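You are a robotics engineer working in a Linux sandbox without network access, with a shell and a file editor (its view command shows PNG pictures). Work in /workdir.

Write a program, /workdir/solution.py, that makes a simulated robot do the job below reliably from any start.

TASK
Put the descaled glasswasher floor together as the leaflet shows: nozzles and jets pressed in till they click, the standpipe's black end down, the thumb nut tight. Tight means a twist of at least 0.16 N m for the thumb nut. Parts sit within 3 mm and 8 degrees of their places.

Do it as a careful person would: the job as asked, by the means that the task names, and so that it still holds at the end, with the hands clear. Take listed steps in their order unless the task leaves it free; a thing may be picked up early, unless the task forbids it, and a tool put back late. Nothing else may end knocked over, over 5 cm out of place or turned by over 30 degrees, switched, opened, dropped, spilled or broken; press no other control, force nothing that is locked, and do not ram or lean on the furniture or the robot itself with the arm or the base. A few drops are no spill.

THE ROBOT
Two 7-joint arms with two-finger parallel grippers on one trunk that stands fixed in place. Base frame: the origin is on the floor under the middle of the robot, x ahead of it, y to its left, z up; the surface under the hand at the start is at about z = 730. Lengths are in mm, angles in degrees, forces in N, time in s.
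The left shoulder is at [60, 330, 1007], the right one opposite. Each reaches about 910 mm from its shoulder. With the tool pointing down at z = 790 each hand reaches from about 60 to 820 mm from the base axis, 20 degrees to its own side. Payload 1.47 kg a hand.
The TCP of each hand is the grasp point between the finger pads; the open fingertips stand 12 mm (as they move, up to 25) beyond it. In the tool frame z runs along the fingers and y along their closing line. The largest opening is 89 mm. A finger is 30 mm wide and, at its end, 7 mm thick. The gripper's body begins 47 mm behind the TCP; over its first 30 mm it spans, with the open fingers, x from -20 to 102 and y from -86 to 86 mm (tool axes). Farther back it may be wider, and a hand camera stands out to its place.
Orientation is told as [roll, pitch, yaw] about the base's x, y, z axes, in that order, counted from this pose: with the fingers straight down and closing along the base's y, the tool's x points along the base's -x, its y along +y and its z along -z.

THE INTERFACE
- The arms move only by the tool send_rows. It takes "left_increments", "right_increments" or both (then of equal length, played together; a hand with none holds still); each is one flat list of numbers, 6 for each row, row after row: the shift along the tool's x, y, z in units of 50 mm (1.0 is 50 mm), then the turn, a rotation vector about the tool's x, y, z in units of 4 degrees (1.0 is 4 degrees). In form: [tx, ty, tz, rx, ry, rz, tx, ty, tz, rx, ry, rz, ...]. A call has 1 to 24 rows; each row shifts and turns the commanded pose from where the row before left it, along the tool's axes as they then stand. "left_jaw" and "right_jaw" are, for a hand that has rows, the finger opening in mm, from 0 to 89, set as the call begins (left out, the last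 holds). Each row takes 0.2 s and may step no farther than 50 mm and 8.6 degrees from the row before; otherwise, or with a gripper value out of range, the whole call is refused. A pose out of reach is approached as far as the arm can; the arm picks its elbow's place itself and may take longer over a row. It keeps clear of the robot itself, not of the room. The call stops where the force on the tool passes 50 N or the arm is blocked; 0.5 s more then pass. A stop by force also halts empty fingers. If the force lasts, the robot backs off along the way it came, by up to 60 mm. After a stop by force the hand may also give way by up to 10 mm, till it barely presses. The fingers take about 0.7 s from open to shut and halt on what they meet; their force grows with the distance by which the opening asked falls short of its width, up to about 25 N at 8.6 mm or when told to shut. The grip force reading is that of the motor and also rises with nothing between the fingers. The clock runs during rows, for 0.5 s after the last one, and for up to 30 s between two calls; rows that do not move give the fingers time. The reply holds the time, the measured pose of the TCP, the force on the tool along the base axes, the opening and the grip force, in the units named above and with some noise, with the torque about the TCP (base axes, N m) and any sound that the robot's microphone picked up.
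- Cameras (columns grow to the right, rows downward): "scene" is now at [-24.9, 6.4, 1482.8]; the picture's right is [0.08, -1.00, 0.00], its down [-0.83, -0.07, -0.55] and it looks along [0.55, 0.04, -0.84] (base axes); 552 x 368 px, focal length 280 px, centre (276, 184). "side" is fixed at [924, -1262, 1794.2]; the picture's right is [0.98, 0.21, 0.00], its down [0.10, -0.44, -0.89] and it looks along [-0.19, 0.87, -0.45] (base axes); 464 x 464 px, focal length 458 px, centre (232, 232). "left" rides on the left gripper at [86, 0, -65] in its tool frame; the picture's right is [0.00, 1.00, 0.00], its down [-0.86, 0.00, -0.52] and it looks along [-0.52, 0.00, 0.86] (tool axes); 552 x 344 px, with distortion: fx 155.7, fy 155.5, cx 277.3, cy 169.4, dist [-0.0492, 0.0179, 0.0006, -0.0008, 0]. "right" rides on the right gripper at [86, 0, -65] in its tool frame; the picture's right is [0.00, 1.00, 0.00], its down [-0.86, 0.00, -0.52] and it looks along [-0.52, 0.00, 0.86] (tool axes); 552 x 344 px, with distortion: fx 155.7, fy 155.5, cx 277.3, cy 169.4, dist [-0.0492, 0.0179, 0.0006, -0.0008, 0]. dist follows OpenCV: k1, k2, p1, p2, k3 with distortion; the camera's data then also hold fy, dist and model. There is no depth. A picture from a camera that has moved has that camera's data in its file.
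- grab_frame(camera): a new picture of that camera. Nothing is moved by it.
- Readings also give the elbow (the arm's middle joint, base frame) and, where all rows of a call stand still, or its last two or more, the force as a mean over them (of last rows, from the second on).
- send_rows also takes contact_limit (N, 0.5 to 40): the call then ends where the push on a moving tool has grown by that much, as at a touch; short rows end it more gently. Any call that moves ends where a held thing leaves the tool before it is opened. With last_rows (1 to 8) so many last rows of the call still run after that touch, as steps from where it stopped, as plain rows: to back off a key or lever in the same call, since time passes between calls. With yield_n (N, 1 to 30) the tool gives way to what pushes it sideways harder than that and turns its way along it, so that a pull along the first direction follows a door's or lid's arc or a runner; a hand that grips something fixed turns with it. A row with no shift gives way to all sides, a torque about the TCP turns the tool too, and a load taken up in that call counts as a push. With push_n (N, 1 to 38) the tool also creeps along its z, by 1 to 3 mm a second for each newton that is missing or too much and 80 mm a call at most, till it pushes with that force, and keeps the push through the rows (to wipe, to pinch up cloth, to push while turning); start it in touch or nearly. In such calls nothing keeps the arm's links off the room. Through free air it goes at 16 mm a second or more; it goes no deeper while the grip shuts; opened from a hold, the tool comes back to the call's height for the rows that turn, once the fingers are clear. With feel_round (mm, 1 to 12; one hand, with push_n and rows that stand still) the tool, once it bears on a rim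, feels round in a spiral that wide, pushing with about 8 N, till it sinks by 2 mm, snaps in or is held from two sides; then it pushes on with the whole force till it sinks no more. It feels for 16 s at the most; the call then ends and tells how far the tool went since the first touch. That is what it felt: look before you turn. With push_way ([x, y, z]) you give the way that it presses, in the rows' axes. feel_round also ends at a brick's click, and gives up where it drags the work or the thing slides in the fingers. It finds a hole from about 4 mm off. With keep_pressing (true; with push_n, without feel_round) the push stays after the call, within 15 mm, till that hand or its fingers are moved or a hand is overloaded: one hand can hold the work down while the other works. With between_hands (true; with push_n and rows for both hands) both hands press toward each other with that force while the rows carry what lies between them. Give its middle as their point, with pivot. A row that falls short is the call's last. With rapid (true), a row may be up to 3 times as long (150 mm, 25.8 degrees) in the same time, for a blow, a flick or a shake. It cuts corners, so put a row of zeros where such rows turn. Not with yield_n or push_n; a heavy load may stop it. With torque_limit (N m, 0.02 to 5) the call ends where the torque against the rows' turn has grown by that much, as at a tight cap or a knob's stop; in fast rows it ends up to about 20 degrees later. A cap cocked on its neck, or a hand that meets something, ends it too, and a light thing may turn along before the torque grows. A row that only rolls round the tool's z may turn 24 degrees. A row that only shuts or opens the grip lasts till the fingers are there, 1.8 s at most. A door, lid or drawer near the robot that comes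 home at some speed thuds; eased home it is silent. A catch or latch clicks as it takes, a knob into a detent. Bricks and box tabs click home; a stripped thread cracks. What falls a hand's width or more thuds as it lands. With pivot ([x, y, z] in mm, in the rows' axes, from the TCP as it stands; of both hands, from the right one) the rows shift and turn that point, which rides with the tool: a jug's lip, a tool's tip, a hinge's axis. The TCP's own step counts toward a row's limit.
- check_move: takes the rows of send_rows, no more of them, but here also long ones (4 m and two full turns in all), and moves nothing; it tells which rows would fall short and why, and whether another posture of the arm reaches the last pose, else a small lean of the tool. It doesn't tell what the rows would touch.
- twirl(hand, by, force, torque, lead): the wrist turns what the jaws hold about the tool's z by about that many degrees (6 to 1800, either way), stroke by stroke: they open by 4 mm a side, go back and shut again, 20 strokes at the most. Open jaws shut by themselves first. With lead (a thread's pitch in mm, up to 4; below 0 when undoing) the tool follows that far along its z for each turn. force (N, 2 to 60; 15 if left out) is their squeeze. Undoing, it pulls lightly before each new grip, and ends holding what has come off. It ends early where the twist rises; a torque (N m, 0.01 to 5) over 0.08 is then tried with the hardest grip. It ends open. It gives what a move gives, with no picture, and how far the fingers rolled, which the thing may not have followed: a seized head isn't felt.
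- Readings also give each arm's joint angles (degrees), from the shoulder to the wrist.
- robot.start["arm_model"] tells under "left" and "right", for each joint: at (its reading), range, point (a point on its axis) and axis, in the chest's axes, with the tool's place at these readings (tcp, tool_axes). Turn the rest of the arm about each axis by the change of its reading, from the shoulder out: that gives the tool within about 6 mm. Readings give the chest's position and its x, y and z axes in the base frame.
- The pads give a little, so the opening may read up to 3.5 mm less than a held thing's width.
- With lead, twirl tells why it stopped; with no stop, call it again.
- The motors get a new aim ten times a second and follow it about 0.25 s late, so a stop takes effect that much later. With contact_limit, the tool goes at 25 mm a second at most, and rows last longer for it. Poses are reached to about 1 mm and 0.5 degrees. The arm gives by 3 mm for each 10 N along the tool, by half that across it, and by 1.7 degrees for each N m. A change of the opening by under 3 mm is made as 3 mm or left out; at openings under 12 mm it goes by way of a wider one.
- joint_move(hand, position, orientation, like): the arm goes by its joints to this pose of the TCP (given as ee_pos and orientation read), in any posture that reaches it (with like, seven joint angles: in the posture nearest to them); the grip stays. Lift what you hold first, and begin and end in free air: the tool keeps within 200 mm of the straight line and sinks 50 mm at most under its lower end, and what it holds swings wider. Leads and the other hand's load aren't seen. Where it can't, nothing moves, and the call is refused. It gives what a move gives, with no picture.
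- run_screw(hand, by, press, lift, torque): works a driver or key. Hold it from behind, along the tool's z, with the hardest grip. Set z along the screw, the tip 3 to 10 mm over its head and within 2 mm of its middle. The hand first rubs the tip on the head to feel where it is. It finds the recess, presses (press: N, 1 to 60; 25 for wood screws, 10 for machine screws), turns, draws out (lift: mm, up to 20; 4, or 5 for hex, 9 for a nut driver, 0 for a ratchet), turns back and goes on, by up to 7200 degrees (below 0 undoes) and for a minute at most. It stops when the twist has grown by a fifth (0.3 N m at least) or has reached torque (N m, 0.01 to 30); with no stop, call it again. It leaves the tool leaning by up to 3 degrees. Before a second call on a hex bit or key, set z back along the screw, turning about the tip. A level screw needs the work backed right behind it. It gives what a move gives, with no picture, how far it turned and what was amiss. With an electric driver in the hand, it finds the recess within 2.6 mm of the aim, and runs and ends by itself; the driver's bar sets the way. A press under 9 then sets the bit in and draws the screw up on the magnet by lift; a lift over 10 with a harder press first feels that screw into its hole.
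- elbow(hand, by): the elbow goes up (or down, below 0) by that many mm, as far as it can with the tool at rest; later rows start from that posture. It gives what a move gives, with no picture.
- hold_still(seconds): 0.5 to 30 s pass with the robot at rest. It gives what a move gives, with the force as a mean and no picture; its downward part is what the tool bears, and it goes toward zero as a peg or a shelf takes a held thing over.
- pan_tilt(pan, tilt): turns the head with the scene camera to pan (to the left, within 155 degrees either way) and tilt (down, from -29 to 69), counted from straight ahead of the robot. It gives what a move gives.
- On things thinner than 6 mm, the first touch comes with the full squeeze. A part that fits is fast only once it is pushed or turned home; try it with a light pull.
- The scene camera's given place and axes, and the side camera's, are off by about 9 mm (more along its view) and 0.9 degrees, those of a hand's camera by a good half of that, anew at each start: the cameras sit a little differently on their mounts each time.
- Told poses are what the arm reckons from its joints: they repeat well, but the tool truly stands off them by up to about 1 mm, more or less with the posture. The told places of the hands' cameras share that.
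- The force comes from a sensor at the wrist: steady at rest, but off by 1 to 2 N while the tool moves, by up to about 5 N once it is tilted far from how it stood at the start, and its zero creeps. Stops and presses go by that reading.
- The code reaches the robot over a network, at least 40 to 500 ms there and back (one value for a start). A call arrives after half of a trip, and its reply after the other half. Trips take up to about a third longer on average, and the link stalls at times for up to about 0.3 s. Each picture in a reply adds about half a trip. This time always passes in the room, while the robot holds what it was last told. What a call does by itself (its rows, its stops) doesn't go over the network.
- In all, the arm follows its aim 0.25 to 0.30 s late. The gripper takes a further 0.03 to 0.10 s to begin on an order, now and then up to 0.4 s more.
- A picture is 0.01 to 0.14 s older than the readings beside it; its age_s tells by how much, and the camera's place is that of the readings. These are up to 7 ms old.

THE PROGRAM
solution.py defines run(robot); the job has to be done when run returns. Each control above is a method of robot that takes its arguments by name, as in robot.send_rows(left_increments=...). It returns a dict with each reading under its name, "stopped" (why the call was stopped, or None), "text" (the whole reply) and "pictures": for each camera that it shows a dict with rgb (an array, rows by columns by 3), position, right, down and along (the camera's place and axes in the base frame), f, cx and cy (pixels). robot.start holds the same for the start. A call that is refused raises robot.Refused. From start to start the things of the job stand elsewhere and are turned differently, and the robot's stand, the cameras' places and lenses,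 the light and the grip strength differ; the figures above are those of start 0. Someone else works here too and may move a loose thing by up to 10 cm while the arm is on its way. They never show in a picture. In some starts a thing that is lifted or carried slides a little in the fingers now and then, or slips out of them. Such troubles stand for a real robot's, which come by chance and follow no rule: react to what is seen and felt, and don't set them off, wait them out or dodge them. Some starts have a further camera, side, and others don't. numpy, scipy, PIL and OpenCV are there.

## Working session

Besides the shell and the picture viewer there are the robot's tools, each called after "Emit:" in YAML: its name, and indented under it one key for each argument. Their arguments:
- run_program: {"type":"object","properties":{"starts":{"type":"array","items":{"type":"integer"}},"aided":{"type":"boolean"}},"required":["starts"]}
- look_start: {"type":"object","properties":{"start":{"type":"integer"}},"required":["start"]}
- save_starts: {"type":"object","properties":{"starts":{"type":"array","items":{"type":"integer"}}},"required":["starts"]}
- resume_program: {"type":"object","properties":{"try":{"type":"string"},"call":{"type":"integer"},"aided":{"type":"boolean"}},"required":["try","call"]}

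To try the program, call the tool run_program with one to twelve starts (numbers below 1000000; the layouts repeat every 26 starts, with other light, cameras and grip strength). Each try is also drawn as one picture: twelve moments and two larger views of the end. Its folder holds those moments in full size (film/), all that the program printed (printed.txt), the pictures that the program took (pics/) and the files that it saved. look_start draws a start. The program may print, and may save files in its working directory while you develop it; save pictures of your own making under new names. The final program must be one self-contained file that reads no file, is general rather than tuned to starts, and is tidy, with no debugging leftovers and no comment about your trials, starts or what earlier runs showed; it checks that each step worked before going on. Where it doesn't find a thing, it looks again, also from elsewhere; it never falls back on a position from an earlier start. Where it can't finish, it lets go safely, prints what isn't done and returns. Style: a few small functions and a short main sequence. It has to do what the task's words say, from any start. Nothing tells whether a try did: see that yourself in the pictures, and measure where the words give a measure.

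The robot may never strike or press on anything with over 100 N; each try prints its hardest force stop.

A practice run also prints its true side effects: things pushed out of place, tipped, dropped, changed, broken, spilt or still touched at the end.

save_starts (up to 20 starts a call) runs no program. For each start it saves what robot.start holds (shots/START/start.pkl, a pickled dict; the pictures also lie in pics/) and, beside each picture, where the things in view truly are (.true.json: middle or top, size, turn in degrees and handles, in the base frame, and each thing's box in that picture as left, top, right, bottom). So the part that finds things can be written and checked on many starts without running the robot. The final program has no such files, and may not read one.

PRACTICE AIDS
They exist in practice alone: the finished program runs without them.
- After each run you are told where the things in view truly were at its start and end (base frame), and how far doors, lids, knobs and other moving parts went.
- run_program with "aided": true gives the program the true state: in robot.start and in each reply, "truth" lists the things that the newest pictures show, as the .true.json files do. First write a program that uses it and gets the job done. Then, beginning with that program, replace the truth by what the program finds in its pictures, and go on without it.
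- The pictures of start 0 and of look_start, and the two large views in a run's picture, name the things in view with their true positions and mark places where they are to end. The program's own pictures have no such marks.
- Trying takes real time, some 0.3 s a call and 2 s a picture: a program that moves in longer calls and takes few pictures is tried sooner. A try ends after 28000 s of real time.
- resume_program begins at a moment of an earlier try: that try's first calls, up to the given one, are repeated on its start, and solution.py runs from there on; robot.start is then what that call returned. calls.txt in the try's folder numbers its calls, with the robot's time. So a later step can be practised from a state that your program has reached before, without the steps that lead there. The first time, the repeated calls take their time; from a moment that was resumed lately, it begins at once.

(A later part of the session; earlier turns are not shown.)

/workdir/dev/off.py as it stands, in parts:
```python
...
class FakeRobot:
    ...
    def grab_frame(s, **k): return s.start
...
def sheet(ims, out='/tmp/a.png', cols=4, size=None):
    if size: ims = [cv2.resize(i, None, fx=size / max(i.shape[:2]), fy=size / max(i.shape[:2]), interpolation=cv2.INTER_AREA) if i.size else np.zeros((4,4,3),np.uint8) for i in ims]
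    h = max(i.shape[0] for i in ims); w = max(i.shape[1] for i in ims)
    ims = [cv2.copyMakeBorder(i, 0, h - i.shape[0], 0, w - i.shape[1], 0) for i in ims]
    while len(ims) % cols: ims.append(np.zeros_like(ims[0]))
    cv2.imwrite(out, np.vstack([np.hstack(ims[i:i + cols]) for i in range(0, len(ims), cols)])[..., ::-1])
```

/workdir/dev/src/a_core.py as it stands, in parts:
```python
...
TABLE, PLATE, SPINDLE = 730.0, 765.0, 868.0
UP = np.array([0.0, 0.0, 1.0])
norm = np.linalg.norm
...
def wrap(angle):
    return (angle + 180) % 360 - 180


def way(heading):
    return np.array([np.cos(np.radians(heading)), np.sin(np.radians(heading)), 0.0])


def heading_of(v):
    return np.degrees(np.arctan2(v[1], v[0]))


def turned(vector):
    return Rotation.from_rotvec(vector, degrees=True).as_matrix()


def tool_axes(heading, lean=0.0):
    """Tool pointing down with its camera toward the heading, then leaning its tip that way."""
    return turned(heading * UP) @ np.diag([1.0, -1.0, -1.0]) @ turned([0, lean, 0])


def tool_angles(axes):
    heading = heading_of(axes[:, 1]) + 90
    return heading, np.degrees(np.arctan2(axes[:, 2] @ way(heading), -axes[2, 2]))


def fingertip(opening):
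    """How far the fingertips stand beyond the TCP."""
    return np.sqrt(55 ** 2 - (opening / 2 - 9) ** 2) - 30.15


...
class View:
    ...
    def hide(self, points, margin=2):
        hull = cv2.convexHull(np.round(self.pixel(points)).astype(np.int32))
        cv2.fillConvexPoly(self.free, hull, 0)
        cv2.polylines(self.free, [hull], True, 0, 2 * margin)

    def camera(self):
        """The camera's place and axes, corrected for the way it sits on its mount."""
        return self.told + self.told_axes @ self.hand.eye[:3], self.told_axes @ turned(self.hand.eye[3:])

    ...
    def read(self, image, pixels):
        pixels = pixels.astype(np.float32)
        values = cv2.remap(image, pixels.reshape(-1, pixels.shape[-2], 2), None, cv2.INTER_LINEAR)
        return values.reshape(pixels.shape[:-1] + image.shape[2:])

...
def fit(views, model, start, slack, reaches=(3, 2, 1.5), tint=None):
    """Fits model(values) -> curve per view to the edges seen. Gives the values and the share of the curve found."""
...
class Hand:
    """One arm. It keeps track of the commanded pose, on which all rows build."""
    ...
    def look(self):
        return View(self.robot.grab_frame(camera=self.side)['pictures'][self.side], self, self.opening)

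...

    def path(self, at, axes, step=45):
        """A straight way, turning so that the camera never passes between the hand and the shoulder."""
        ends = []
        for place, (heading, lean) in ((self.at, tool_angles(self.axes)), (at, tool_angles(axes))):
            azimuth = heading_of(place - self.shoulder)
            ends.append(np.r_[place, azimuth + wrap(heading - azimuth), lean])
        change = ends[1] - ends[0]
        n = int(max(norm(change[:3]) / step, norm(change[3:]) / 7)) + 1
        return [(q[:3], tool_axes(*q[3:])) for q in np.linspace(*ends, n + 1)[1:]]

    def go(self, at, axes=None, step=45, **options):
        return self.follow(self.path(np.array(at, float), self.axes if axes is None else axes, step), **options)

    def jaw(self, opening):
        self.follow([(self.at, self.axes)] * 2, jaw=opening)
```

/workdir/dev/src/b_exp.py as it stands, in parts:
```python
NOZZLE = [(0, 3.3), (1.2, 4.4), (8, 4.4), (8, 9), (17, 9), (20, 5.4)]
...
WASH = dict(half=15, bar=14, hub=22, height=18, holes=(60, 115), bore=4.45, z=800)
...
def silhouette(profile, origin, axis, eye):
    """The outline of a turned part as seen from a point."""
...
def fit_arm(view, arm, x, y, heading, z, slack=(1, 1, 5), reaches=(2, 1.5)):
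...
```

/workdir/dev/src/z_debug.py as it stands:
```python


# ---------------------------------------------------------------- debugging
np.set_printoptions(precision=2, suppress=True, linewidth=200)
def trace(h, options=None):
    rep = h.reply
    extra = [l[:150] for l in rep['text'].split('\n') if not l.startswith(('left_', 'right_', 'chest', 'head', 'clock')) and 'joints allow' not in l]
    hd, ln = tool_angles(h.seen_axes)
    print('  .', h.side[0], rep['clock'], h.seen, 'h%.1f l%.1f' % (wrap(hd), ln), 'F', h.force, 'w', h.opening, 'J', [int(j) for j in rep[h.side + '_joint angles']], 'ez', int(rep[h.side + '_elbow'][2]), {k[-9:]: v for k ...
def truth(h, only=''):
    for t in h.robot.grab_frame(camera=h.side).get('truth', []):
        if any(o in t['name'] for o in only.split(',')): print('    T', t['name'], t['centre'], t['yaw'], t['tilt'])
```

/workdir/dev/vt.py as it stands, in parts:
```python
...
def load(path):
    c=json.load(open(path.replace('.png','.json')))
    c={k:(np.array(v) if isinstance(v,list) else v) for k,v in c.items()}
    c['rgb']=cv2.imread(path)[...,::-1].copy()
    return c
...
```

View /tmp/a.png

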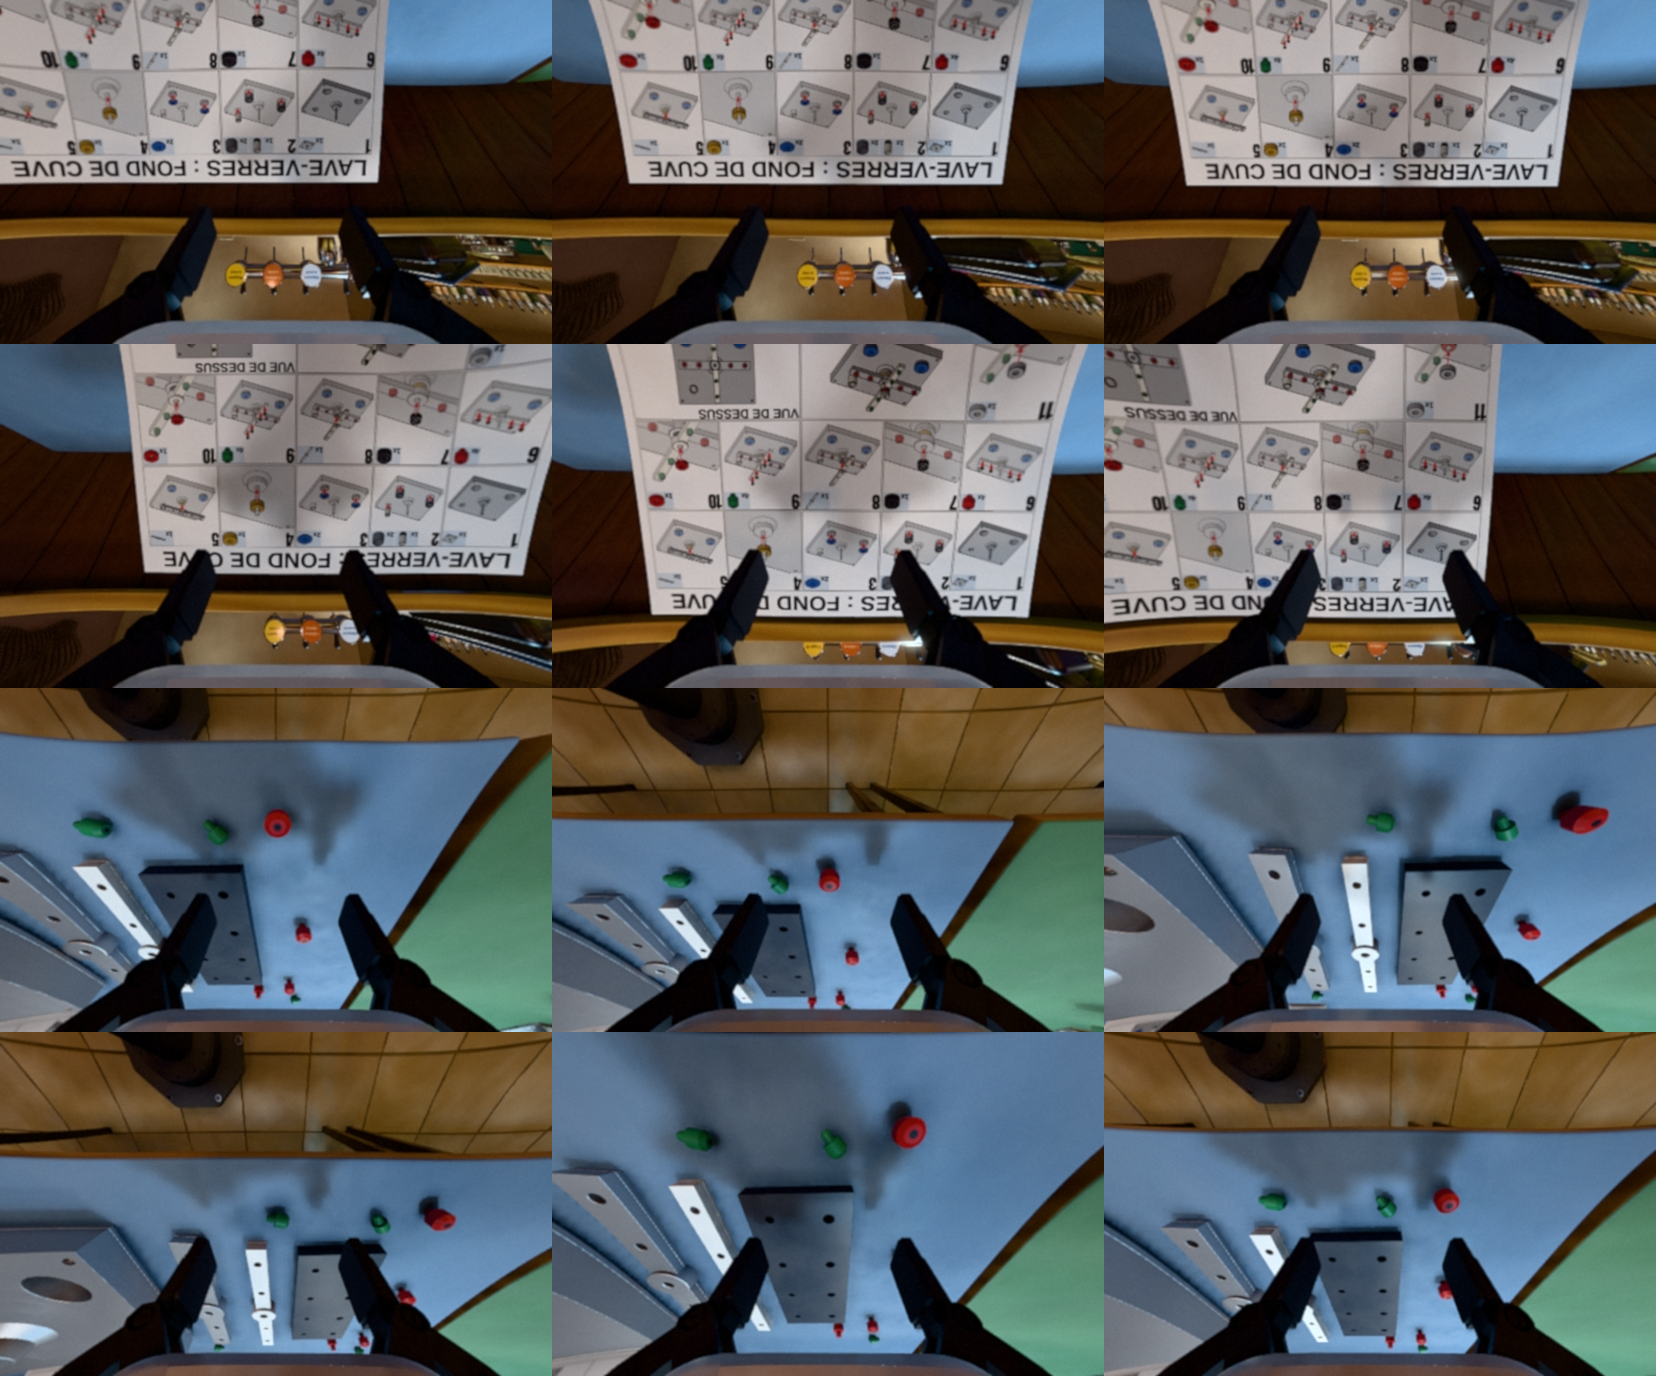

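```bash
cd /workdir/dev; cat > st.py <<'E'
import json,glob,numpy as np
Ls,Rs=np.array([60,330]),np.array([60,-330])
for s in range(26):
    T={}
    for f in glob.glob(f'/workdir/shots/{s}/pics/*.true.json'):
        d=json.load(open(f)); d=d['things'] if isinstance(d,dict) and 'things' in d else d
        for t in d: T[(t['name'],tuple(t['centre']))]=t
    fl=[t for t in T.values() if 'floor' in t['name']][0]; c=np.array(fl['centre'][:2])
    out=[]
    for (n,p),t in sorted(T.items()):
        p=np.array(p[:2]); dl,dr=np.linalg.norm(p-Ls),np.linalg.norm(p-Rs)
        left=any(k in n for k in('nozzle','jet','arm'))
        d=dl if left else dr
        if 'floor' in n: continue
        if d>705 or (t['tilt']>5 and 'jet' not in n) or (d>min(dl,dr)): out.append(f"{n.split()[-1]} {p} {d:.0f} t{t['tilt']}")
    print(s,c,fl['yaw'],'L%.0f R%.0f'%(np.linalg.norm(c-Ls),np.linalg.norm(c-Rs)),len(T),'|',' ; '.join(out))
E
python st.py; python -c "
import pickle;s=pickle.load(open('/workdir/shots/0/start.pkl','rb'));print(s['arm_model']['left'])"; grep -h -i "check_move" -r /workdir/runs/*/calls.txt | head -3
```

```text
0 [465.  50.] -90.0 L492 R555 16 | nozzle [619. 470.] 576 t180
1 [615.  50.] -90.0 L622 R673 16 | spacer [ 774. -134.] 740 t0 ; washer [ 763. -425.] 709 t0 ; nozzle [744. 542.] 716 t0 ; nozzle [766. 452.] 716 t0 ; nozzle [857. 411.] 801 t0
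2 [658.  -9.] -88.0 L687 R679 16 | spacer [ 830. -349.] 770 t0 ; nozzle [790. 294.] 731 t0
3 [515.  79.] 0.0 L520 R612 16 | nozzle [760. 458.] 712 t0
4 [550. -41.] -89.0 L615 R569 16 | standpipe [ 791. -425.] 737 t0
5 [638.  44.] -90.0 L645 R688 16 | lid [ 849. -233.] 795 t0 ; nozzle [786. 570.] 765 t0
6 [503.   5.] 3.0 L549 R555 16 | 
7 [694. -11.] -175.0 L720 R710 16 | bush [ 864. -440.] 811 t0 ; cup [ 805. -217.] 754 t0 ; nozzle [790. 384.] 732 t0
8 [666.  44.] -91.0 L670 R712 16 | cup [ 805. -257.] 749 t0 ; standpipe [ 856. -123.] 822 t0 ; nozzle [843. 511.] 804 t0
9 [692. -94.] 0.0 L761 R675 16 | cup [ 810. -307.] 750 t0 ; nozzle [833. 384.] 775 t0
10 [654. -41.] -90.0 L700 R661 16 | cup [ 795. -397.] 738 t0 ; nozzle [825. 263.] 768 t0
11 [ 615. -100.] -90.0 L702 R601 16 | lid [ 785. -353.] 725 t0 ; nozzle [553. 374.] 495 t90 ; nozzle [555. 195.] 513 t180
12 [558.  61.] -87.0 L566 R633 16 | spacer [ 813. -377.] 754 t0 ; nozzle [769. 439.] 717 t0
13 [ 583. -165.] -87.0 L720 R548 16 | standpipe [ 846. -570.] 822 t0 ; nozzle [824.  62.] 810 t0
14 [557.  58.] 171.0 L567 R631 16 | 
15 [662. -72.] -177.0 L724 R655 16 | cup [ 822. -388.] 764 t0 ; jet [439. -96.] 570 t90 ; spacer [ 764. -282.] 706 t0
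16 [635. -82.] -91.0 L707 R626 16 | bush [ 783. -268.] 726 t0 ; standpipe [ 749. -523.] 716 t0 ; washer [ 836. -165.] 793 t0 ; nozzle [792. 377.] 734 t0
17 [556.   8.] -87.0 L591 R600 16 | nozzle [734. 379.] 676 t90
18 [538. -96.] -84.0 L640 R532 16 | 
19 [600. -96.] -92.0 L688 R589 16 | cup [ 826. -290.] 767 t0
20 [ 630. -101.] -89.0 L715 R614 16 | jet [402. -47.] 509 t90 ; nozzle [756. 115.] 728 t0
21 [ 615. -150.] -90.0 L734 R583 16 | 
22 [444. -74.] 93.0 L557 R462 16 | 
23 [659. -38.] -89.0 L703 R666 16 | nozzle [463. -30.] 540 t0 ; nozzle [783. 331.] 723 t0 ; nozzle [858. 386.] 800 t0
24 [615.  45.] -91.0 L624 R670 16 | spacer [ 799. -287.] 740 t0
25 [564. -84.] 94.0 L652 R561 16 | bush [ 785. -195.] 737 t0 ; nozzle [784. 361.] 725 t0
{'at': [37.04, -24.56, -16.75, 128.36, -7.12, 75.38, -156.52], 'range': [[-175.0, 175.0], [-116.0, 118.0], [-175.0, 175.0], [-3.0, 181.0], [-175.0, 175.0], [-95.0, 178.0], [-175.0, 175.0]], 'point': [[60.0, 330.0, 0.0], [60.0, 330.0, 0.0], [-37.2, 403.3, 266.5], [8.4, 387.9, 287.4], [333.9, 256.6, 275.3], [333.9, 256.6, 275.3], [403.6, 226.3, 178.3]], 'axis': [[0.0, 0.0, -1.0], [0.6024, 0.7982, 0.0], [0.3317, -0.2503, -0.9096], [0.3676, 0.9222, -0.1198], [-0.8871, 0.3864, 0.2525], [0.3994, 0.9168, 0.0002], [0.0, -0.0002, 1.0]], 'slides': [False, False, False, False, False, False, False], 'tcp': [403.6, 226.3, 28.5], 'tool_axes': [[-1.0, 0.0011, 0.0], [0.0011, 1.0, 0.0002], [0.0, 0.0002, -1.0]]}
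```

```bash
cd /workdir/dev; cat > ex12.py <<'E'
def run(robot):
    L = Hand(robot, 'left'); L.eye = np.array([0.28, -1.22, 1.94, -0.38, -0.03, -0.27])
    R = Hand(robot, 'right'); R.eye = np.array([-1.64,-4.56,4.09,0.02,0.16,0.45])
    L.go([465, 200, 1000], tool_axes(-30))
    L.go([520, 60, 1000], tool_axes(-30, 90))
    print(robot.check_move(left_increments=[0,0,8,0,0,0, 0,0,4,0,0,0]))
    L.go([480, 0, 1000], tool_axes(-90, 90), jaw=14)
    robot.grab_frame(camera='scene'); robot.grab_frame(camera='side')
    R.go([250, -150, 1000], tool_axes(60, 0))
    R.go([330, -150, 950], tool_axes(60, 60))
    R.look()
    L.go([520, 100, 1000], tool_axes(-30, 90))
    L.go([600, 0, 900], tool_axes(-30, 90))
    robot.grab_frame(camera='side'); R.look(); L.look()
    L.go([500, 100, 900], tool_axes(-30, 90))
    L.go([450, 50, 900], tool_axes(-60, 90))
    L.go([400, 50, 900], tool_axes(-80, 90))
    robot.grab_frame(camera='scene'); robot.grab_frame(camera='side')
    L.go([400, 300, 950], tool_axes(-30, 0))
E
cat src/a_core.py src/b_exp.py src/z_debug.py ex12.py > ../solution.py
```

```text
(no output)
```

Emit:
resume_program:
  try: "007_start0"
  call: 92
  aided: true

```text
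start 0: the program ran to its end; ended at 215 s after 24 calls; force stops 0; side effects: none; picture: runs/016_start0/film.png
truly, at the start (base frame, mm): glasswasher floor middle [465.0, 50.0, 799.0], turned -90.0 degrees; filter cup middle [341.0, -155.0, 750.0], turned -20.0 degrees; strainer lid middle [313.0, -319.0, 741.0], turned 163.0 degrees; filter cup middle [644.0, -157.0, 750.0], turned -60.0 degrees; strainer lid middle [592.0, -375.0, 741.0], turned 153.0 degrees; standpipe middle [507.0, -170.0, 759.0], turned 11.0 degrees; bearing bush middle [663.0, -34.0, 737.0], turned 78.0 degrees; wash arm middle [472.0, 266.0, 739.0], turned -3.0 degrees; spacer middle [399.0, -237.0, 737.0], turned 19.0 degrees; rinse arm middle [482.0, 343.0, 738.0], turned 1.0 degrees; thrust washer middle [622.0, -298.0, 734.0], turned -62.0 degrees; wash nozzle middle [440.0, 533.0, 740.0], turned 162.0 degrees; wash nozzle middle [619.0, 470.0, 740.0], turned 173.0 degrees; wash nozzle middle [310.0, 503.0, 740.0], turned -26.0 degrees; wash nozzle middle [597.0, 524.0, 740.0], turned -41.0 degrees; rinse jet middle [314.0, 362.0, 737.0], turned -102.0 degrees
truly, at the end (base frame, mm): glasswasher floor middle [465.0, 50.0, 799.0], turned -90.0 degrees; filter cup middle [379.0, 150.0, 757.0], turned -20.0 degrees; strainer lid middle [379.0, 150.0, 781.0], turned 163.0 degrees; filter cup middle [380.0, -51.0, 757.0], turned -60.0 degrees; strainer lid middle [379.0, -51.0, 781.0], turned 155.0 degrees; standpipe middle [550.0, -40.0, 766.0], turned 12.0 degrees; wash arm middle [466.0, 50.0, 809.0], turned -90.0 degrees; spacer middle [399.0, -237.0, 737.0], turned 19.0 degrees; rinse arm middle [482.0, 343.0, 738.0], turned 1.0 degrees; thrust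 washer middle [622.0, -298.0, 734.0], turned -62.0 degrees; wash nozzle middle [440.0, 533.0, 740.0], turned 162.0 degrees; wash nozzle middle [310.0, 503.0, 740.0], turned -26.0 degrees; thumb nut middle [361.0, -411.0, 738.0], turned -83.0 degrees; nozzle holder middle [468.0, 430.0, 737.0], turned -89.0 degrees
foot_top_z': [730.0, 747.0]}, {'name': 'thrust washer', 'centre': [622.0, -298.0, 734.0], 'size': [29.0, 29.0, 8.0], 'yaw': -62.0, 'tilt': 0, 'foot_top_z': [730.0, 738.0]}, {'name': 'wash nozzle', 'centre': [440.0, 533.0, 740.0], 'size': [18.0, 18.0, 20.0], 'yaw': 162.0, 'tilt': 0, 'foot_top_z': [730.0, 750.0]}, {'name': 'wash nozzle', 'centre': [310.0, 503.0, 740.0], 'size': [18.0, 18.0, 20.0], 'yaw': -26.0, 'tilt': 0, 'foot_top_z': [730.0, 750.0]}, {'name': 'rinse jet', 'centre': [653.0, 241.0, 737.0], 'size': [14.0, 14.0, 20.0], 'yaw': 62.0, 'tilt': 90, 'foot_top_z': [730.0, 744.0]}, {'name': 'thumb nut', 'centre': [361.0, -411.0, 738.0], 'size': [32.0, 32.0, 16.0], 'yaw': -83.0, 'tilt': 0, 'foot_top_z': [730.0, 746.0]}, {'name': 'leaflet', 'centre': [822.0, 30.0, 863.0], 'size': [420.0, 193.0, 265.0], 'yaw': -90.0, 'tilt': 0, 'foot_top_z': [730.0, 995.0]}], 'pictures': {}}
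  . l 191.0 [480.4  -0.7 999.3] h-90.0 l90.0 F [ 1.5  0.5 -2.4] w 13.5 J [26, 42, -19, 109, -73, -94, 31] ez 1188 {'left_jaw': 14.0} 
  . r 194.9 [ 251.5 -150.6 1001.3] h59.9 l-0.2 F [0.2 0.3 0.5] w 45.6 J [48, -43, -3, 147, -2, 76, -13] ez 1255  
  . r 198.4 [ 330.6 -149.8  949.8] h60.1 l60.2 F [0.5 0.  0.2] w 45.6 J [55, -87, -88, 180, -81, 27, -9] ez 1020  
  . l 201.5 [ 519.9   99.5 1000. ] h-30.4 l89.9 F [ 2.2  0.8 -2.2] w 13.5 J [28, 22, -6, 152, -7, -84, 2] ez 1258  
  . l 203.1 [601.4  -0.1 905.3] h-30.1 l90.5 F [ 2.   0.7 -2.1] w 13.5 J [33, 50, -1, 120, 2, -81, 0] ez 1153  ['the left forearm leant on something, up to 28 N']
  . l 205.7 [583.7  14.5 910.4] h-30.2 l91.1 F [ 2.5  1.2 -1.8] w 13.5 J [32, 48, -1, 125, 1, -85, 0] ez 1162  ['the left forearm leant on something, up to 32 N', 'hardest press of base, trunk or arm so far: 31 N', 'stops so far: 1', 'stopped in row 3 (left hand): the arm was blocked (forearm on something outside); the commanded pose is now the measured one']
  . l 207.5 [448.9  49.9 899.5] h-60.1 l89.9 F [ 1.7  0.6 -1.8] w 13.5 J [11, 45, 3, 144, -46, -94, -8] ez 1175  ['the left forearm leant on something, up to 7 N', 'hardest press of base, trunk or arm so far: 31 N', 'stops so far: 1']
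  . l 208.9 [398.7  50.3 900.3] h-80.1 l90.0 F [ 1.4  0.5 -2. ] w 13.5 J [0, 46, 6, 139, -75, -86, -6] ez 1171  ['hardest press of base, trunk or arm so far: 31 N', 'stops so far: 1']
  . l 214.8 [399.9 300.4 949.5] h-30.1 l-0.1 F [ 0.7  0.6 -0.2] w 13.5 J [-110, 44, 125, 140, -37, 73, 7] ez 1236  ['hardest press of base, trunk or arm so far: 31 N', 'stops so far: 1']
```

```bash
cd /workdir/dev; cut -c1-400 ../runs/016_start0/printed.txt | head -8; ls ../runs/016_start0/pics; rm -f /tmp/a.png; python -c "
from off import *
fs=sorted(glob.glob('/workdir/runs/016_start0/pics/*.png'))
ims=[cv2.imread(f)[...,::-1] for f in fs if int(f.split('/')[-1][:3])>97]
sheet([cv2.resize(i,None,fx=1.3,fy=1.3,interpolation=cv2.INTER_CUBIC) for i in ims],cols=3)
"
```

```text
  . l 184.7 [ 465.7  199.3 1000.7] h-30.4 l0.1 F [ 0.3  0.2 -0.1] w 49.5 J [9, -9, 7, 121, 1, 67, -13] ez 1304  
  . l 188.1 [ 520.3   59.8 1000. ] h-29.8 l89.7 F [ 2.2  0.9 -2.1] w 49.5 J [79, 36, -54, 149, 1, -81, 28] ez 1222  
{'stopped': None, 'text': 'left hand would fall short: row 1, 2 (row 1: the arm is stretched; short by 43.0 mm and 0.0 degrees; no clear posture reaches the last pose from here)', 'left hand would fall short': 'row 1, 2 (row 1: the arm is stretched; short by 43.0 mm and 0.0 degrees; no clear posture reaches the last pose from here)', 'truth': [{'name': 'glasswasher floor', 'centre': [465.0, 50.0, 
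  . l 191.0 [480.4  -0.7 999.3] h-90.0 l90.0 F [ 1.5  0.5 -2.4] w 13.5 J [26, 42, -19, 109, -73, -94, 31] ez 1188 {'left_jaw': 14.0} 
  . r 194.9 [ 251.5 -150.6 1001.3] h59.9 l-0.2 F [0.2 0.3 0.5] w 45.6 J [48, -43, -3, 147, -2, 76, -13] ez 1255  
  . r 198.4 [ 330.6 -149.8  949.8] h60.1 l60.2 F [0.5 0.  0.2] w 45.6 J [55, -87, -88, 180, -81, 27, -9] ez 1020  
  . l 201.5 [ 519.9   99.5 1000. ] h-30.4 l89.9 F [ 2.2  0.8 -2.2] w 13.5 J [28, 22, -6, 152, -7, -84, 2] ez 1258  
  . l 203.1 [601.4  -0.1 905.3] h-30.1 l90.5 F [ 2.   0.7 -2.1] w 13.5 J [33, 50, -1, 120, 2, -81, 0] ez 1153  ['the left forearm leant on something, up to 28 N']
119_left.json
119_left.png
121_left.json
121_left.png
123_right.json
123_right.png
129_scene.json
129_scene.png
130_side.json
130_side.png
133_right.json
133_right.png
137_side.json
137_side.png
138_right.json
138_right.png
139_left.json
139_left.png
143_scene.json
143_scene.png
144_side.json
144_side.png
```

View /tmp/a.png

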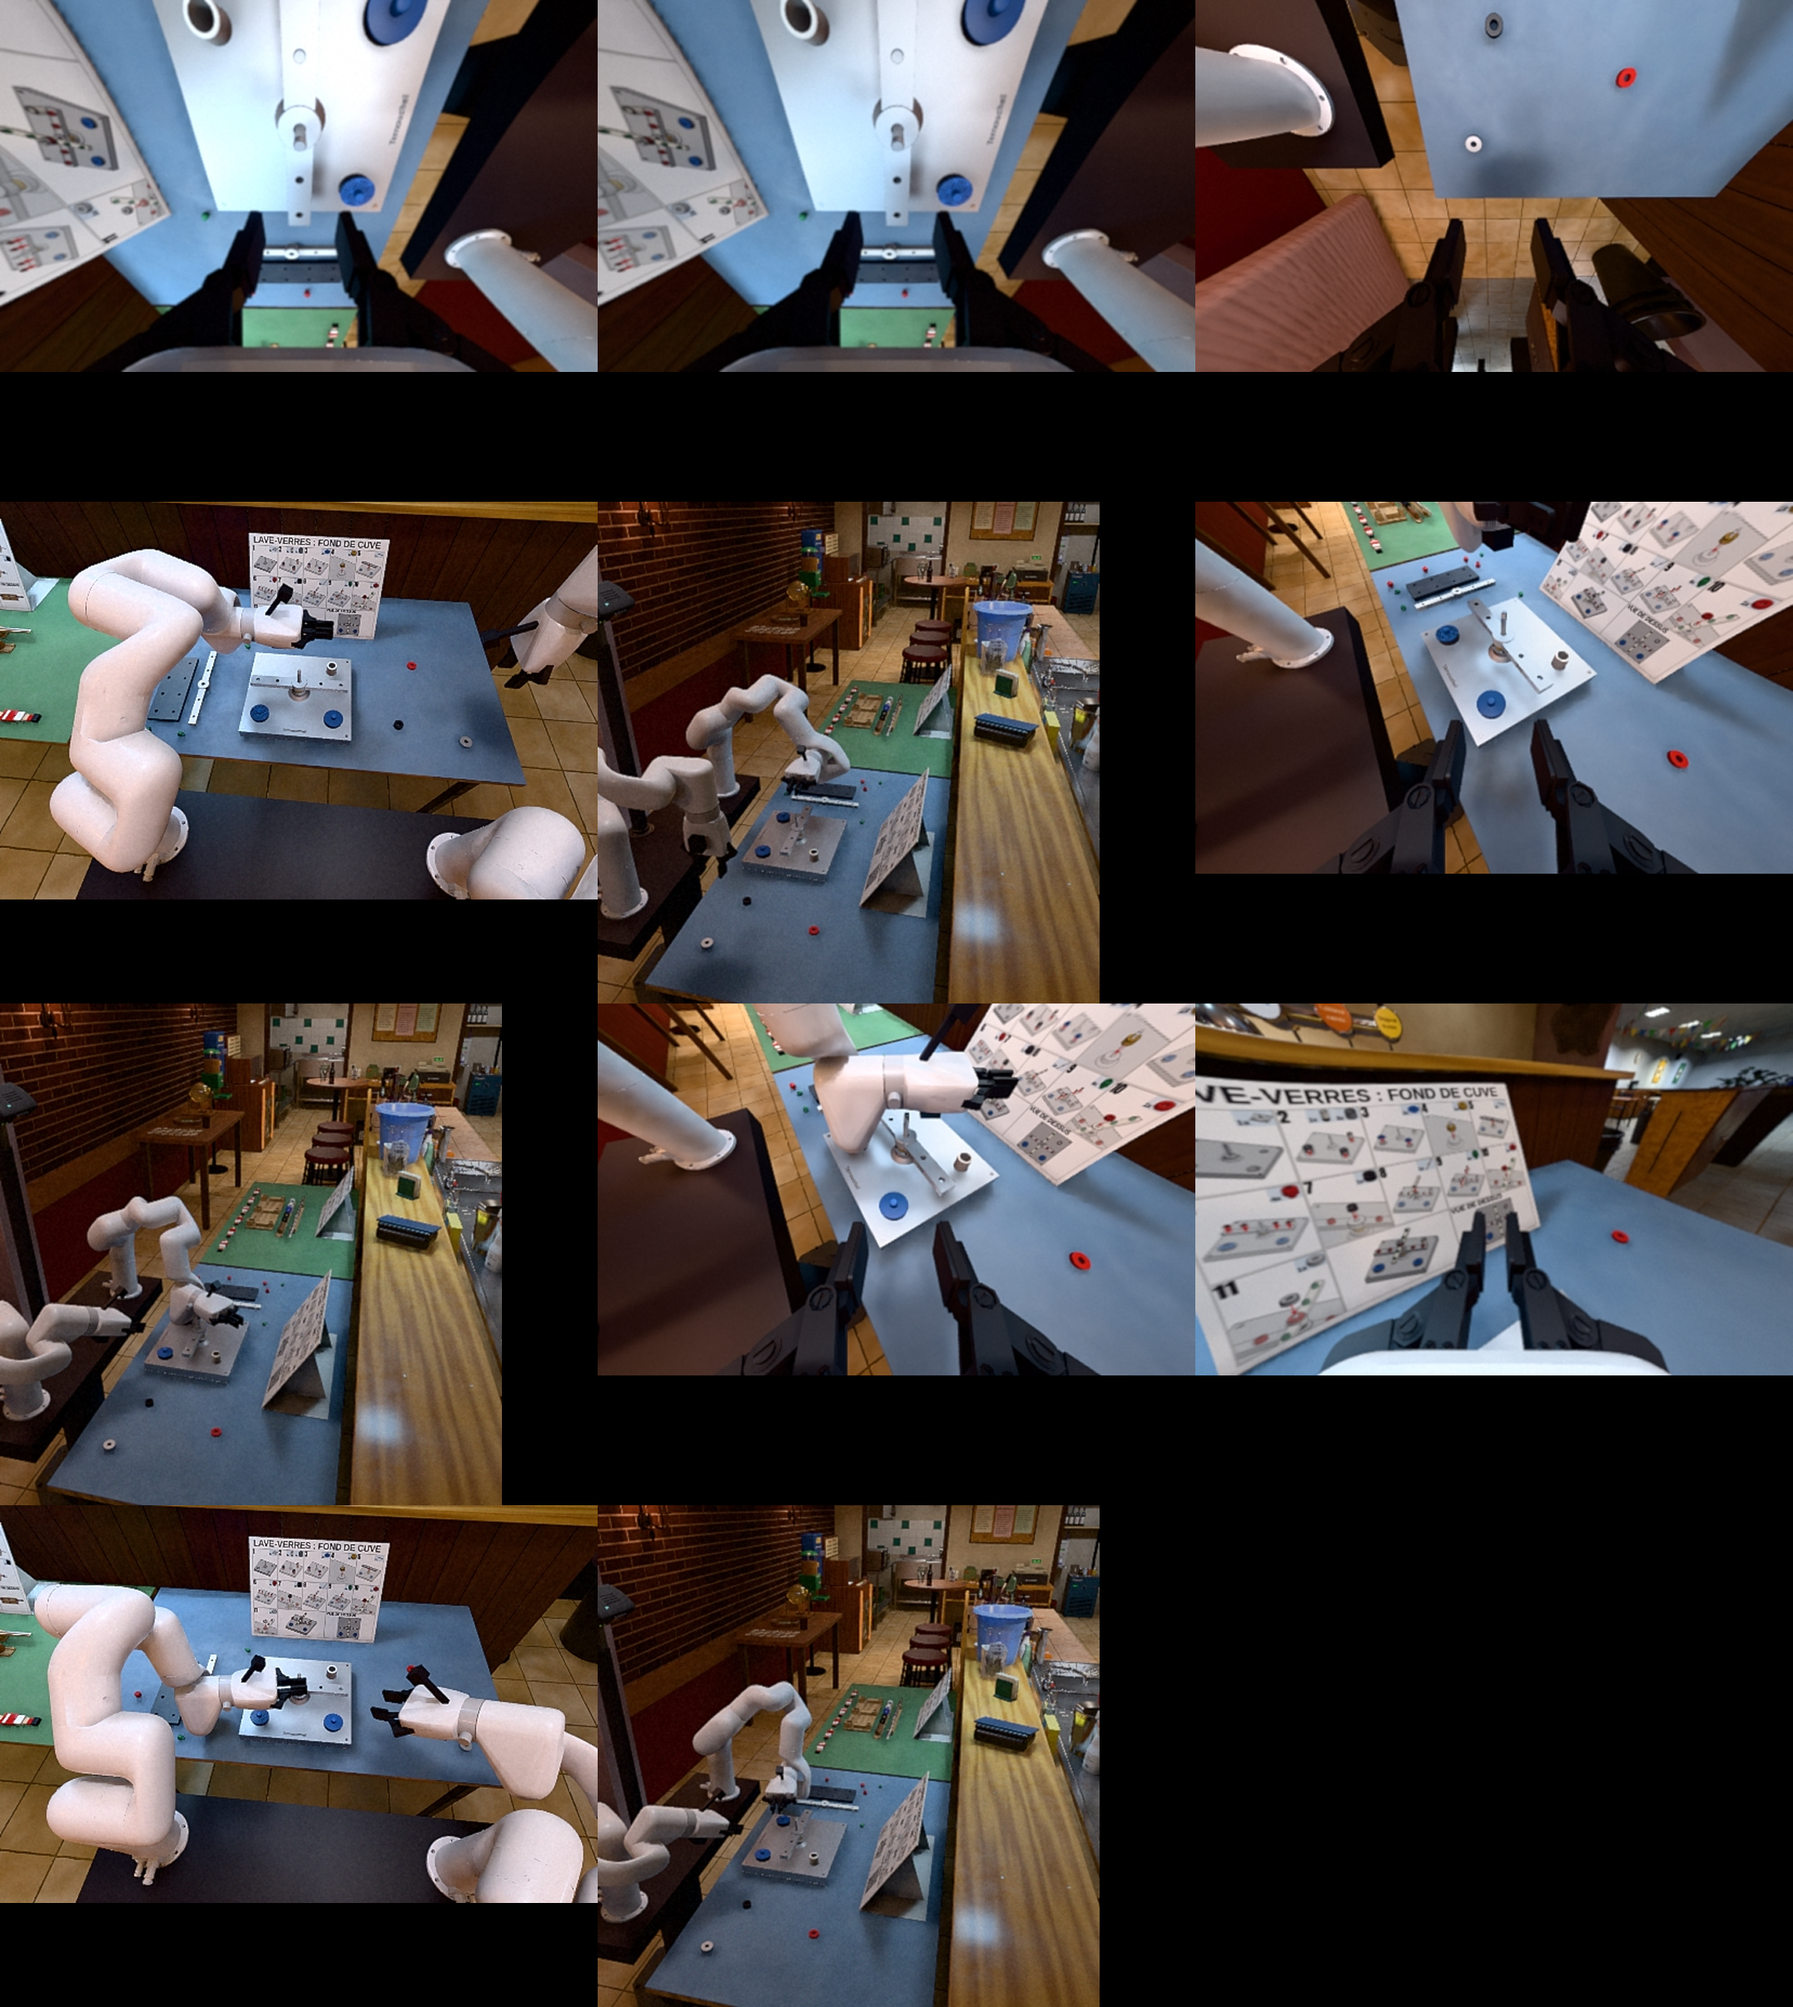

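```bash
cd /workdir/dev; python - <<'E'
s=open('src/a_core.py').read()
a=s.index('def tool_angles'); b=s.index('def fingertip')
s=s[:a]+'''def tool_angles(axes):
    """The tool's heading, and the rotation vector that tips it from straight down."""
    swing = np.cross(-UP, axes[:, 2])
    swing *= np.degrees(np.arctan2(norm(swing), -axes[2, 2])) / (norm(swing) + 1e-12)
    return heading_of(turned(-swing) @ axes[:, 0]), swing


'''+s[b:]
a=s.index('    def path'); b=s.index('    def go')
s=s[:a]+'''    def path(self, at, axes, step=45):
        """A straight way, turning so that the camera never passes between the hand and the shoulder."""
        ends = []
        for place, (heading, swing) in ((self.at, tool_angles(self.axes)), (at, tool_angles(axes))):
            azimuth = heading_of(place - self.shoulder)
            ends.append(np.r_[place, azimuth + wrap(heading - azimuth), swing])
        change = ends[1] - ends[0]
        n = int(max(norm(change[:3]) / step, norm(change[3:]) / 7)) + 1
        return [(q[:3], turned(q[4:]) @ tool_axes(q[3])) for q in np.linspace(*ends, n + 1)[1:]]

'''+s[b:]
open('src/a_core.py','w').write(s)
s=open('src/z_debug.py').read()
s=s.replace("'h%.1f l%.1f' % (wrap(hd), ln)","'h%.1f' % wrap(hd), ln[:2]")
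open('src/z_debug.py','w').write(s)
E
cat > exlib.py <<'E'
class Grip:
    def __init__(self, hand, profile, origin, frame):
        self.hand, self.profile = hand, profile
        self.origin, self.frame = hand.seen_axes.T @ (origin - hand.seen), hand.seen_axes.T @ frame
    def pose(self, origin, frame):
        axes = frame @ self.frame.T
        return origin - axes @ self.origin, axes
    def where(self):
        return self.hand.seen + self.hand.seen_axes @ self.origin
    def go(self, origin, frame, **options):
        return self.hand.go(*self.pose(origin, frame), **options)
    def measure(self, view):
        frame = view.axes @ self.frame; base = view.tcp + view.axes @ self.origin
        def model(view, v):
            curve = silhouette(self.profile, base + frame[:, :2] @ v[:2], frame[:, 2], view.camera()[0])
            c = base + 11 * frame[:, 2]
            return lambda w: curve + [frame[:, :2] @ (w - v)[:2], [0, 0, 0]] + (curve - c) * [[w[2] / 10], [0]]
        v, q = fit([view], model, [0, 0, -0.3], np.array([5, 1, 0.5]), (3, 1.5, 1.5))
        self.origin = self.origin + self.frame[:, :2] @ v[:2]
        view.hide(silhouette(self.profile, view.tcp + view.axes @ self.origin, frame[:, 2], view.told)[:, 0])
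        print('HELD', v, round(q, 2), self.origin)
def pick_up(h, x, y, heading, lean, ztip=740, w=18, profile=NOZZLE):
    axes = tool_axes(heading, lean); u = -lean / 3
    corner = 15 if lean == 0 else 15 + u
    p = np.array([x, y, ztip + corner * np.sin(np.radians(lean))]) - axes @ [u, 0, fingertip(w)]
    h.go([p[0], p[1], 930], axes, jaw=w + 20); h.go(p); h.jaw(0)
    g = Grip(h, profile, np.array([x, y, TABLE]), turned(heading * UP)); h.go([p[0], p[1], 930]); return g
def touch_off(g, spindle, frame):
    h = g.hand
    g.go(spindle + 15 * UP, frame); g.measure(h.look())
    g.go(spindle + 4 * UP, frame, step=5)
    g.go(spindle - 8 * UP, frame, step=1.5, contact_limit=2)
    z = g.where()[2]; print('TOUCH', g.where() - spindle, h.force)
    g.origin = g.origin + g.frame[:, 2] * (spindle[2] - z)
    g.go(spindle + 15 * UP, frame)
def aim(g, arm, r, st):
    v = g.hand.look(); g.measure(v)
    a, qa = fit_arm(v, arm, 464.35, 49.3, st['ang'], arm['z']); st['ang'] = a[2]
    hole = np.array([a[0], a[1], arm['z'] + arm['bar']]) + r * way(a[2])
    print('AIM', a, round(qa, 2), hole)
    return hole
def hands(robot):
    L = Hand(robot, 'left'); L.eye = np.array([0.28, -1.22, 1.94, -0.38, -0.03, -0.27])
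    R = Hand(robot, 'right'); R.eye = np.array([-1.64,-4.56,4.09,0.02,0.16,0.45])
    return L, R
E
cat > ex13.py <<'E'
def run(robot):
    L, R = hands(robot)
    st = dict(ang=90); spindle = np.array([464.35, 49.3, 868])
    g = pick_up(L, 439.4, 532.3, 0, 0)
    touch_off(g, spindle, np.eye(3))
    for r, depth, offs in ((115, 10, (0, 0, 0.7, -0.7, 1.4, -1.4, 0, 0)), (60, 6.5, (0, 0, 0.7, -0.7, 1.4, -1.4))):
        p = np.array([464.35, 49.3, 814]) + r * way(st['ang'])
        g.go(p + 70 * UP, np.eye(3))
        for off in offs:
            u = way(st['ang']); t = np.cross(UP, u)
            g.go(p + 12 * UP, turned(3 * t) @ turned((st['ang'] - 90) * UP))
            p = aim(g, WASH, r, st); u = way(st['ang']); t = np.cross(UP, u); B = np.array([u, t, UP])
            frame = turned(3 * t) @ turned((st['ang'] - 90) * UP)
            q = p - 3 * u + off * t
            g.go(q + 2 * UP, frame, step=8); f0 = L.force
            print('P', r, off, B @ (g.where() - p))
            g.go(q - depth * UP, frame, step=2.5)
            for k in range(9):
                print('P    ', k, B @ (g.where() - p), B @ (L.force - f0))
                if k < 8: g.go(q - depth * UP + 0.8 * (k + 1) * u, frame)
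            L.go(L.at + 14 * UP, step=5)
    g.go(p + 100 * UP, frame)
E
cat src/a_core.py src/b_exp.py src/z_debug.py exlib.py ex13.py > ../solution.py
```

```text
(no output)
```

Emit:
resume_program:
  try: "007_start0"
  call: 92

```text
start 0: the program ran to its end; ended at 401 s after 198 calls; force stops 0; side effects: gw nozzle0 is still touched; picture: runs/017_start0/film.png
truly, at the start (base frame, mm): glasswasher floor middle [465.0, 50.0, 799.0], turned -90.0 degrees; filter cup middle [341.0, -155.0, 750.0], turned -20.0 degrees; strainer lid middle [313.0, -319.0, 741.0], turned 163.0 degrees; filter cup middle [644.0, -157.0, 750.0], turned -60.0 degrees; strainer lid middle [592.0, -375.0, 741.0], turned 153.0 degrees; standpipe middle [507.0, -170.0, 759.0], turned 11.0 degrees; bearing bush middle [663.0, -34.0, 737.0], turned 78.0 degrees; wash arm middle [472.0, 266.0, 739.0], turned -3.0 degrees; spacer middle [399.0, -237.0, 737.0], turned 19.0 degrees; rinse arm middle [482.0, 343.0, 738.0], turned 1.0 degrees; thrust washer middle [622.0, -298.0, 734.0], turned -62.0 degrees; wash nozzle middle [440.0, 533.0, 740.0], turned 162.0 degrees; wash nozzle middle [619.0, 470.0, 740.0], turned 173.0 degrees; wash nozzle middle [310.0, 503.0, 740.0], turned -26.0 degrees; wash nozzle middle [597.0, 524.0, 740.0], turned -41.0 degrees; rinse jet middle [314.0, 362.0, 737.0], turned -102.0 degrees
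truly, at the end (base frame, mm): glasswasher floor middle [465.0, 50.0, 799.0], turned -90.0 degrees; filter cup middle [379.0, 150.0, 757.0], turned -19.0 degrees; strainer lid middle [379.0, 150.0, 781.0], turned 163.0 degrees; filter cup middle [380.0, -50.0, 757.0], turned -60.0 degrees; strainer lid middle [379.0, -51.0, 781.0], turned 155.0 degrees; standpipe middle [550.0, -40.0, 766.0], turned 12.0 degrees; bearing bush middle [465.0, 49.0, 792.0], turned 72.0 degrees; wash arm middle [465.0, 49.0, 809.0], turned -93.0 degrees; spacer middle [399.0, -237.0, 737.0], turned 19.0 degrees; rinse arm middle [482.0, 343.0, 738.0], turned 1.0 degrees; thrust washer middle [622.0, -298.0, 734.0], turned -62.0 degrees; wash nozzle middle [470.0, 111.0, 925.0], turned 159.0 degrees; wash nozzle middle [310.0, 503.0, 740.0], turned -26.0 degrees; rinse jet middle [314.0, 362.0, 737.0], turned -102.0 degrees; rinse jet middle [653.0, 241.0, 737.0], turned 62.0 degrees; rinse jet middle [318.0, 456.0, 737.0], turned -143.0 degrees
6 [-3.31 -0.03] F [ 0.4 -3.6  2.9] w 18.0 J [10, 8, 16, 129, 0, 40, 21] ez 1288  
P     7 [-0.61  0.36 -4.81] [-3.8  -0.18  3.  ]
  . l 384.1 [469.  111.7 843.6] h-4.7 [-3.41 -0.02] F [ 0.7 -5.1  2.3] w 18.0 J [10, 8, 16, 129, 1, 40, 21] ez 1289  
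P     8 [-0.58  0.48 -4.8 ] [-5.27 -0.59  2.4 ]
  . l 385.6 [468.5 115.7 854.7] h-4.4 [-3.    0.13] F [ 0.6  0.5 -0.1] w 18.0 J [10, 6, 16, 129, 1, 42, 21] ez 1292  
  . l 386.6 [470.  112.  860.3] h-4.4 [-3.    0.13] F [0.9 0.3 0.1] w 18.0 J [10, 6, 16, 128, 1, 43, 21] ez 1292  
HELD [-0.09  0.03 -0.3 ] 0.82 [-1.54  0.59 34.5 ]
AIM [463.41  49.91  85.63] 0.44 [467.98 109.74 814.  ]
  . l 388.3 [470.4 109.6 850.2] h-5.0 [-3.    0.16] F [ 0.6  0.4 -0.1] w 18.0 J [10, 8, 16, 128, 0, 42, 22] ez 1289  
P 60 -1.4 [-2.33 -0.92  1.78]
  . l 389.9 [471.9 109.3 845.3] h-4.9 [-3.01 -0.04] F [-0.5  2.2  7.6] w 18.0 J [11, 9, 16, 128, 0, 41, 22] ez 1289  
P     0 [-2.52 -2.56 -3.12] [1.71 1.23 7.7 ]
  . l 390.9 [472.2 109.3 845.2] h-5.0 [-3.12 -0.13] F [-0.3  0.6  7.4] w 18.0 J [10, 9, 16, 128, 0, 41, 22] ez 1289  
P     1 [-2.56 -2.92 -3.22] [0.13 0.91 7.5 ]
  . l 391.9 [472.4 109.3 845.2] h-5.0 [-3.12 -0.13] F [0.1 0.5 7.2] w 18.0 J [10, 9, 16, 128, 0, 41, 22] ez 1289  
P     2 [-2.54 -3.12 -3.22] [0.06 0.51 7.3 ]
  . l 393.0 [472.6 109.3 845.1] h-5.0 [-3.22 -0.12] F [ 0.1 -1.   6.9] w 18.0 J [10, 9, 16, 128, 0, 41, 21] ez 1289  
P     3 [-2.59 -3.32 -3.32] [-1.43  0.39  7.  ]
  . l 394.0 [472.6 109.4 845.1] h-5.1 [-3.33 -0.2 ] F [ 0.4 -2.6  6.7] w 18.0 J [10, 8, 16, 128, 0, 40, 21] ez 1288  
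P     4 [-2.55 -3.36 -3.32] [-3.01 -0.03  6.8 ]
  . l 395.0 [472.4 110.  845.1] h-5.1 [-3.43 -0.2 ] F [ 0.5 -3.4  6.1] w 18.0 J [10, 8, 16, 129, 0, 40, 21] ez 1289  
P     5 [-2.02 -3.12 -3.31] [-3.8  -0.19  6.2 ]
  . l 396.0 [472.  110.8 845.3] h-5.1 [-3.43 -0.2 ] F [ 0.6 -3.3  6.2] w 18.0 J [10, 8, 16, 129, 0, 40, 21] ez 1289  
P     6 [-1.26 -2.66 -3.11] [-3.69 -0.28  6.3 ]
  . l 397.1 [472.3 111.5 845. ] h-5.2 [-3.42 -0.09] F [-0.3 -3.5  6.6] w 18.0 J [10, 8, 16, 129, 0, 40, 21] ez 1289  
P     7 [-0.53 -2.84 -3.41] [-3.96  0.6   6.7 ]
  . l 398.1 [472.3 112.  845. ] h-5.1 [-3.43 -0.2 ] F [ 0.7 -3.6  6.1] w 18.0 J [10, 8, 16, 129, 0, 40, 21] ez 1289  
P     8 [-0.04 -2.87 -3.41] [-3.98 -0.4   6.2 ]
  . l 399.5 [471.  115.8 854.9] h-4.9 [-3.    0.16] F [ 0.7  0.5 -0.1] w 18.0 J [10, 7, 16, 128, 1, 43, 20] ez 1291  
  . l 400.9 [468.9 112.4 947.3] h-4.9 [-2.89  0.25] F [ 0.7  0.3 -0.3] w 18.0 J [10, 0, 16, 121, 3, 58, 20] ez 1300
```

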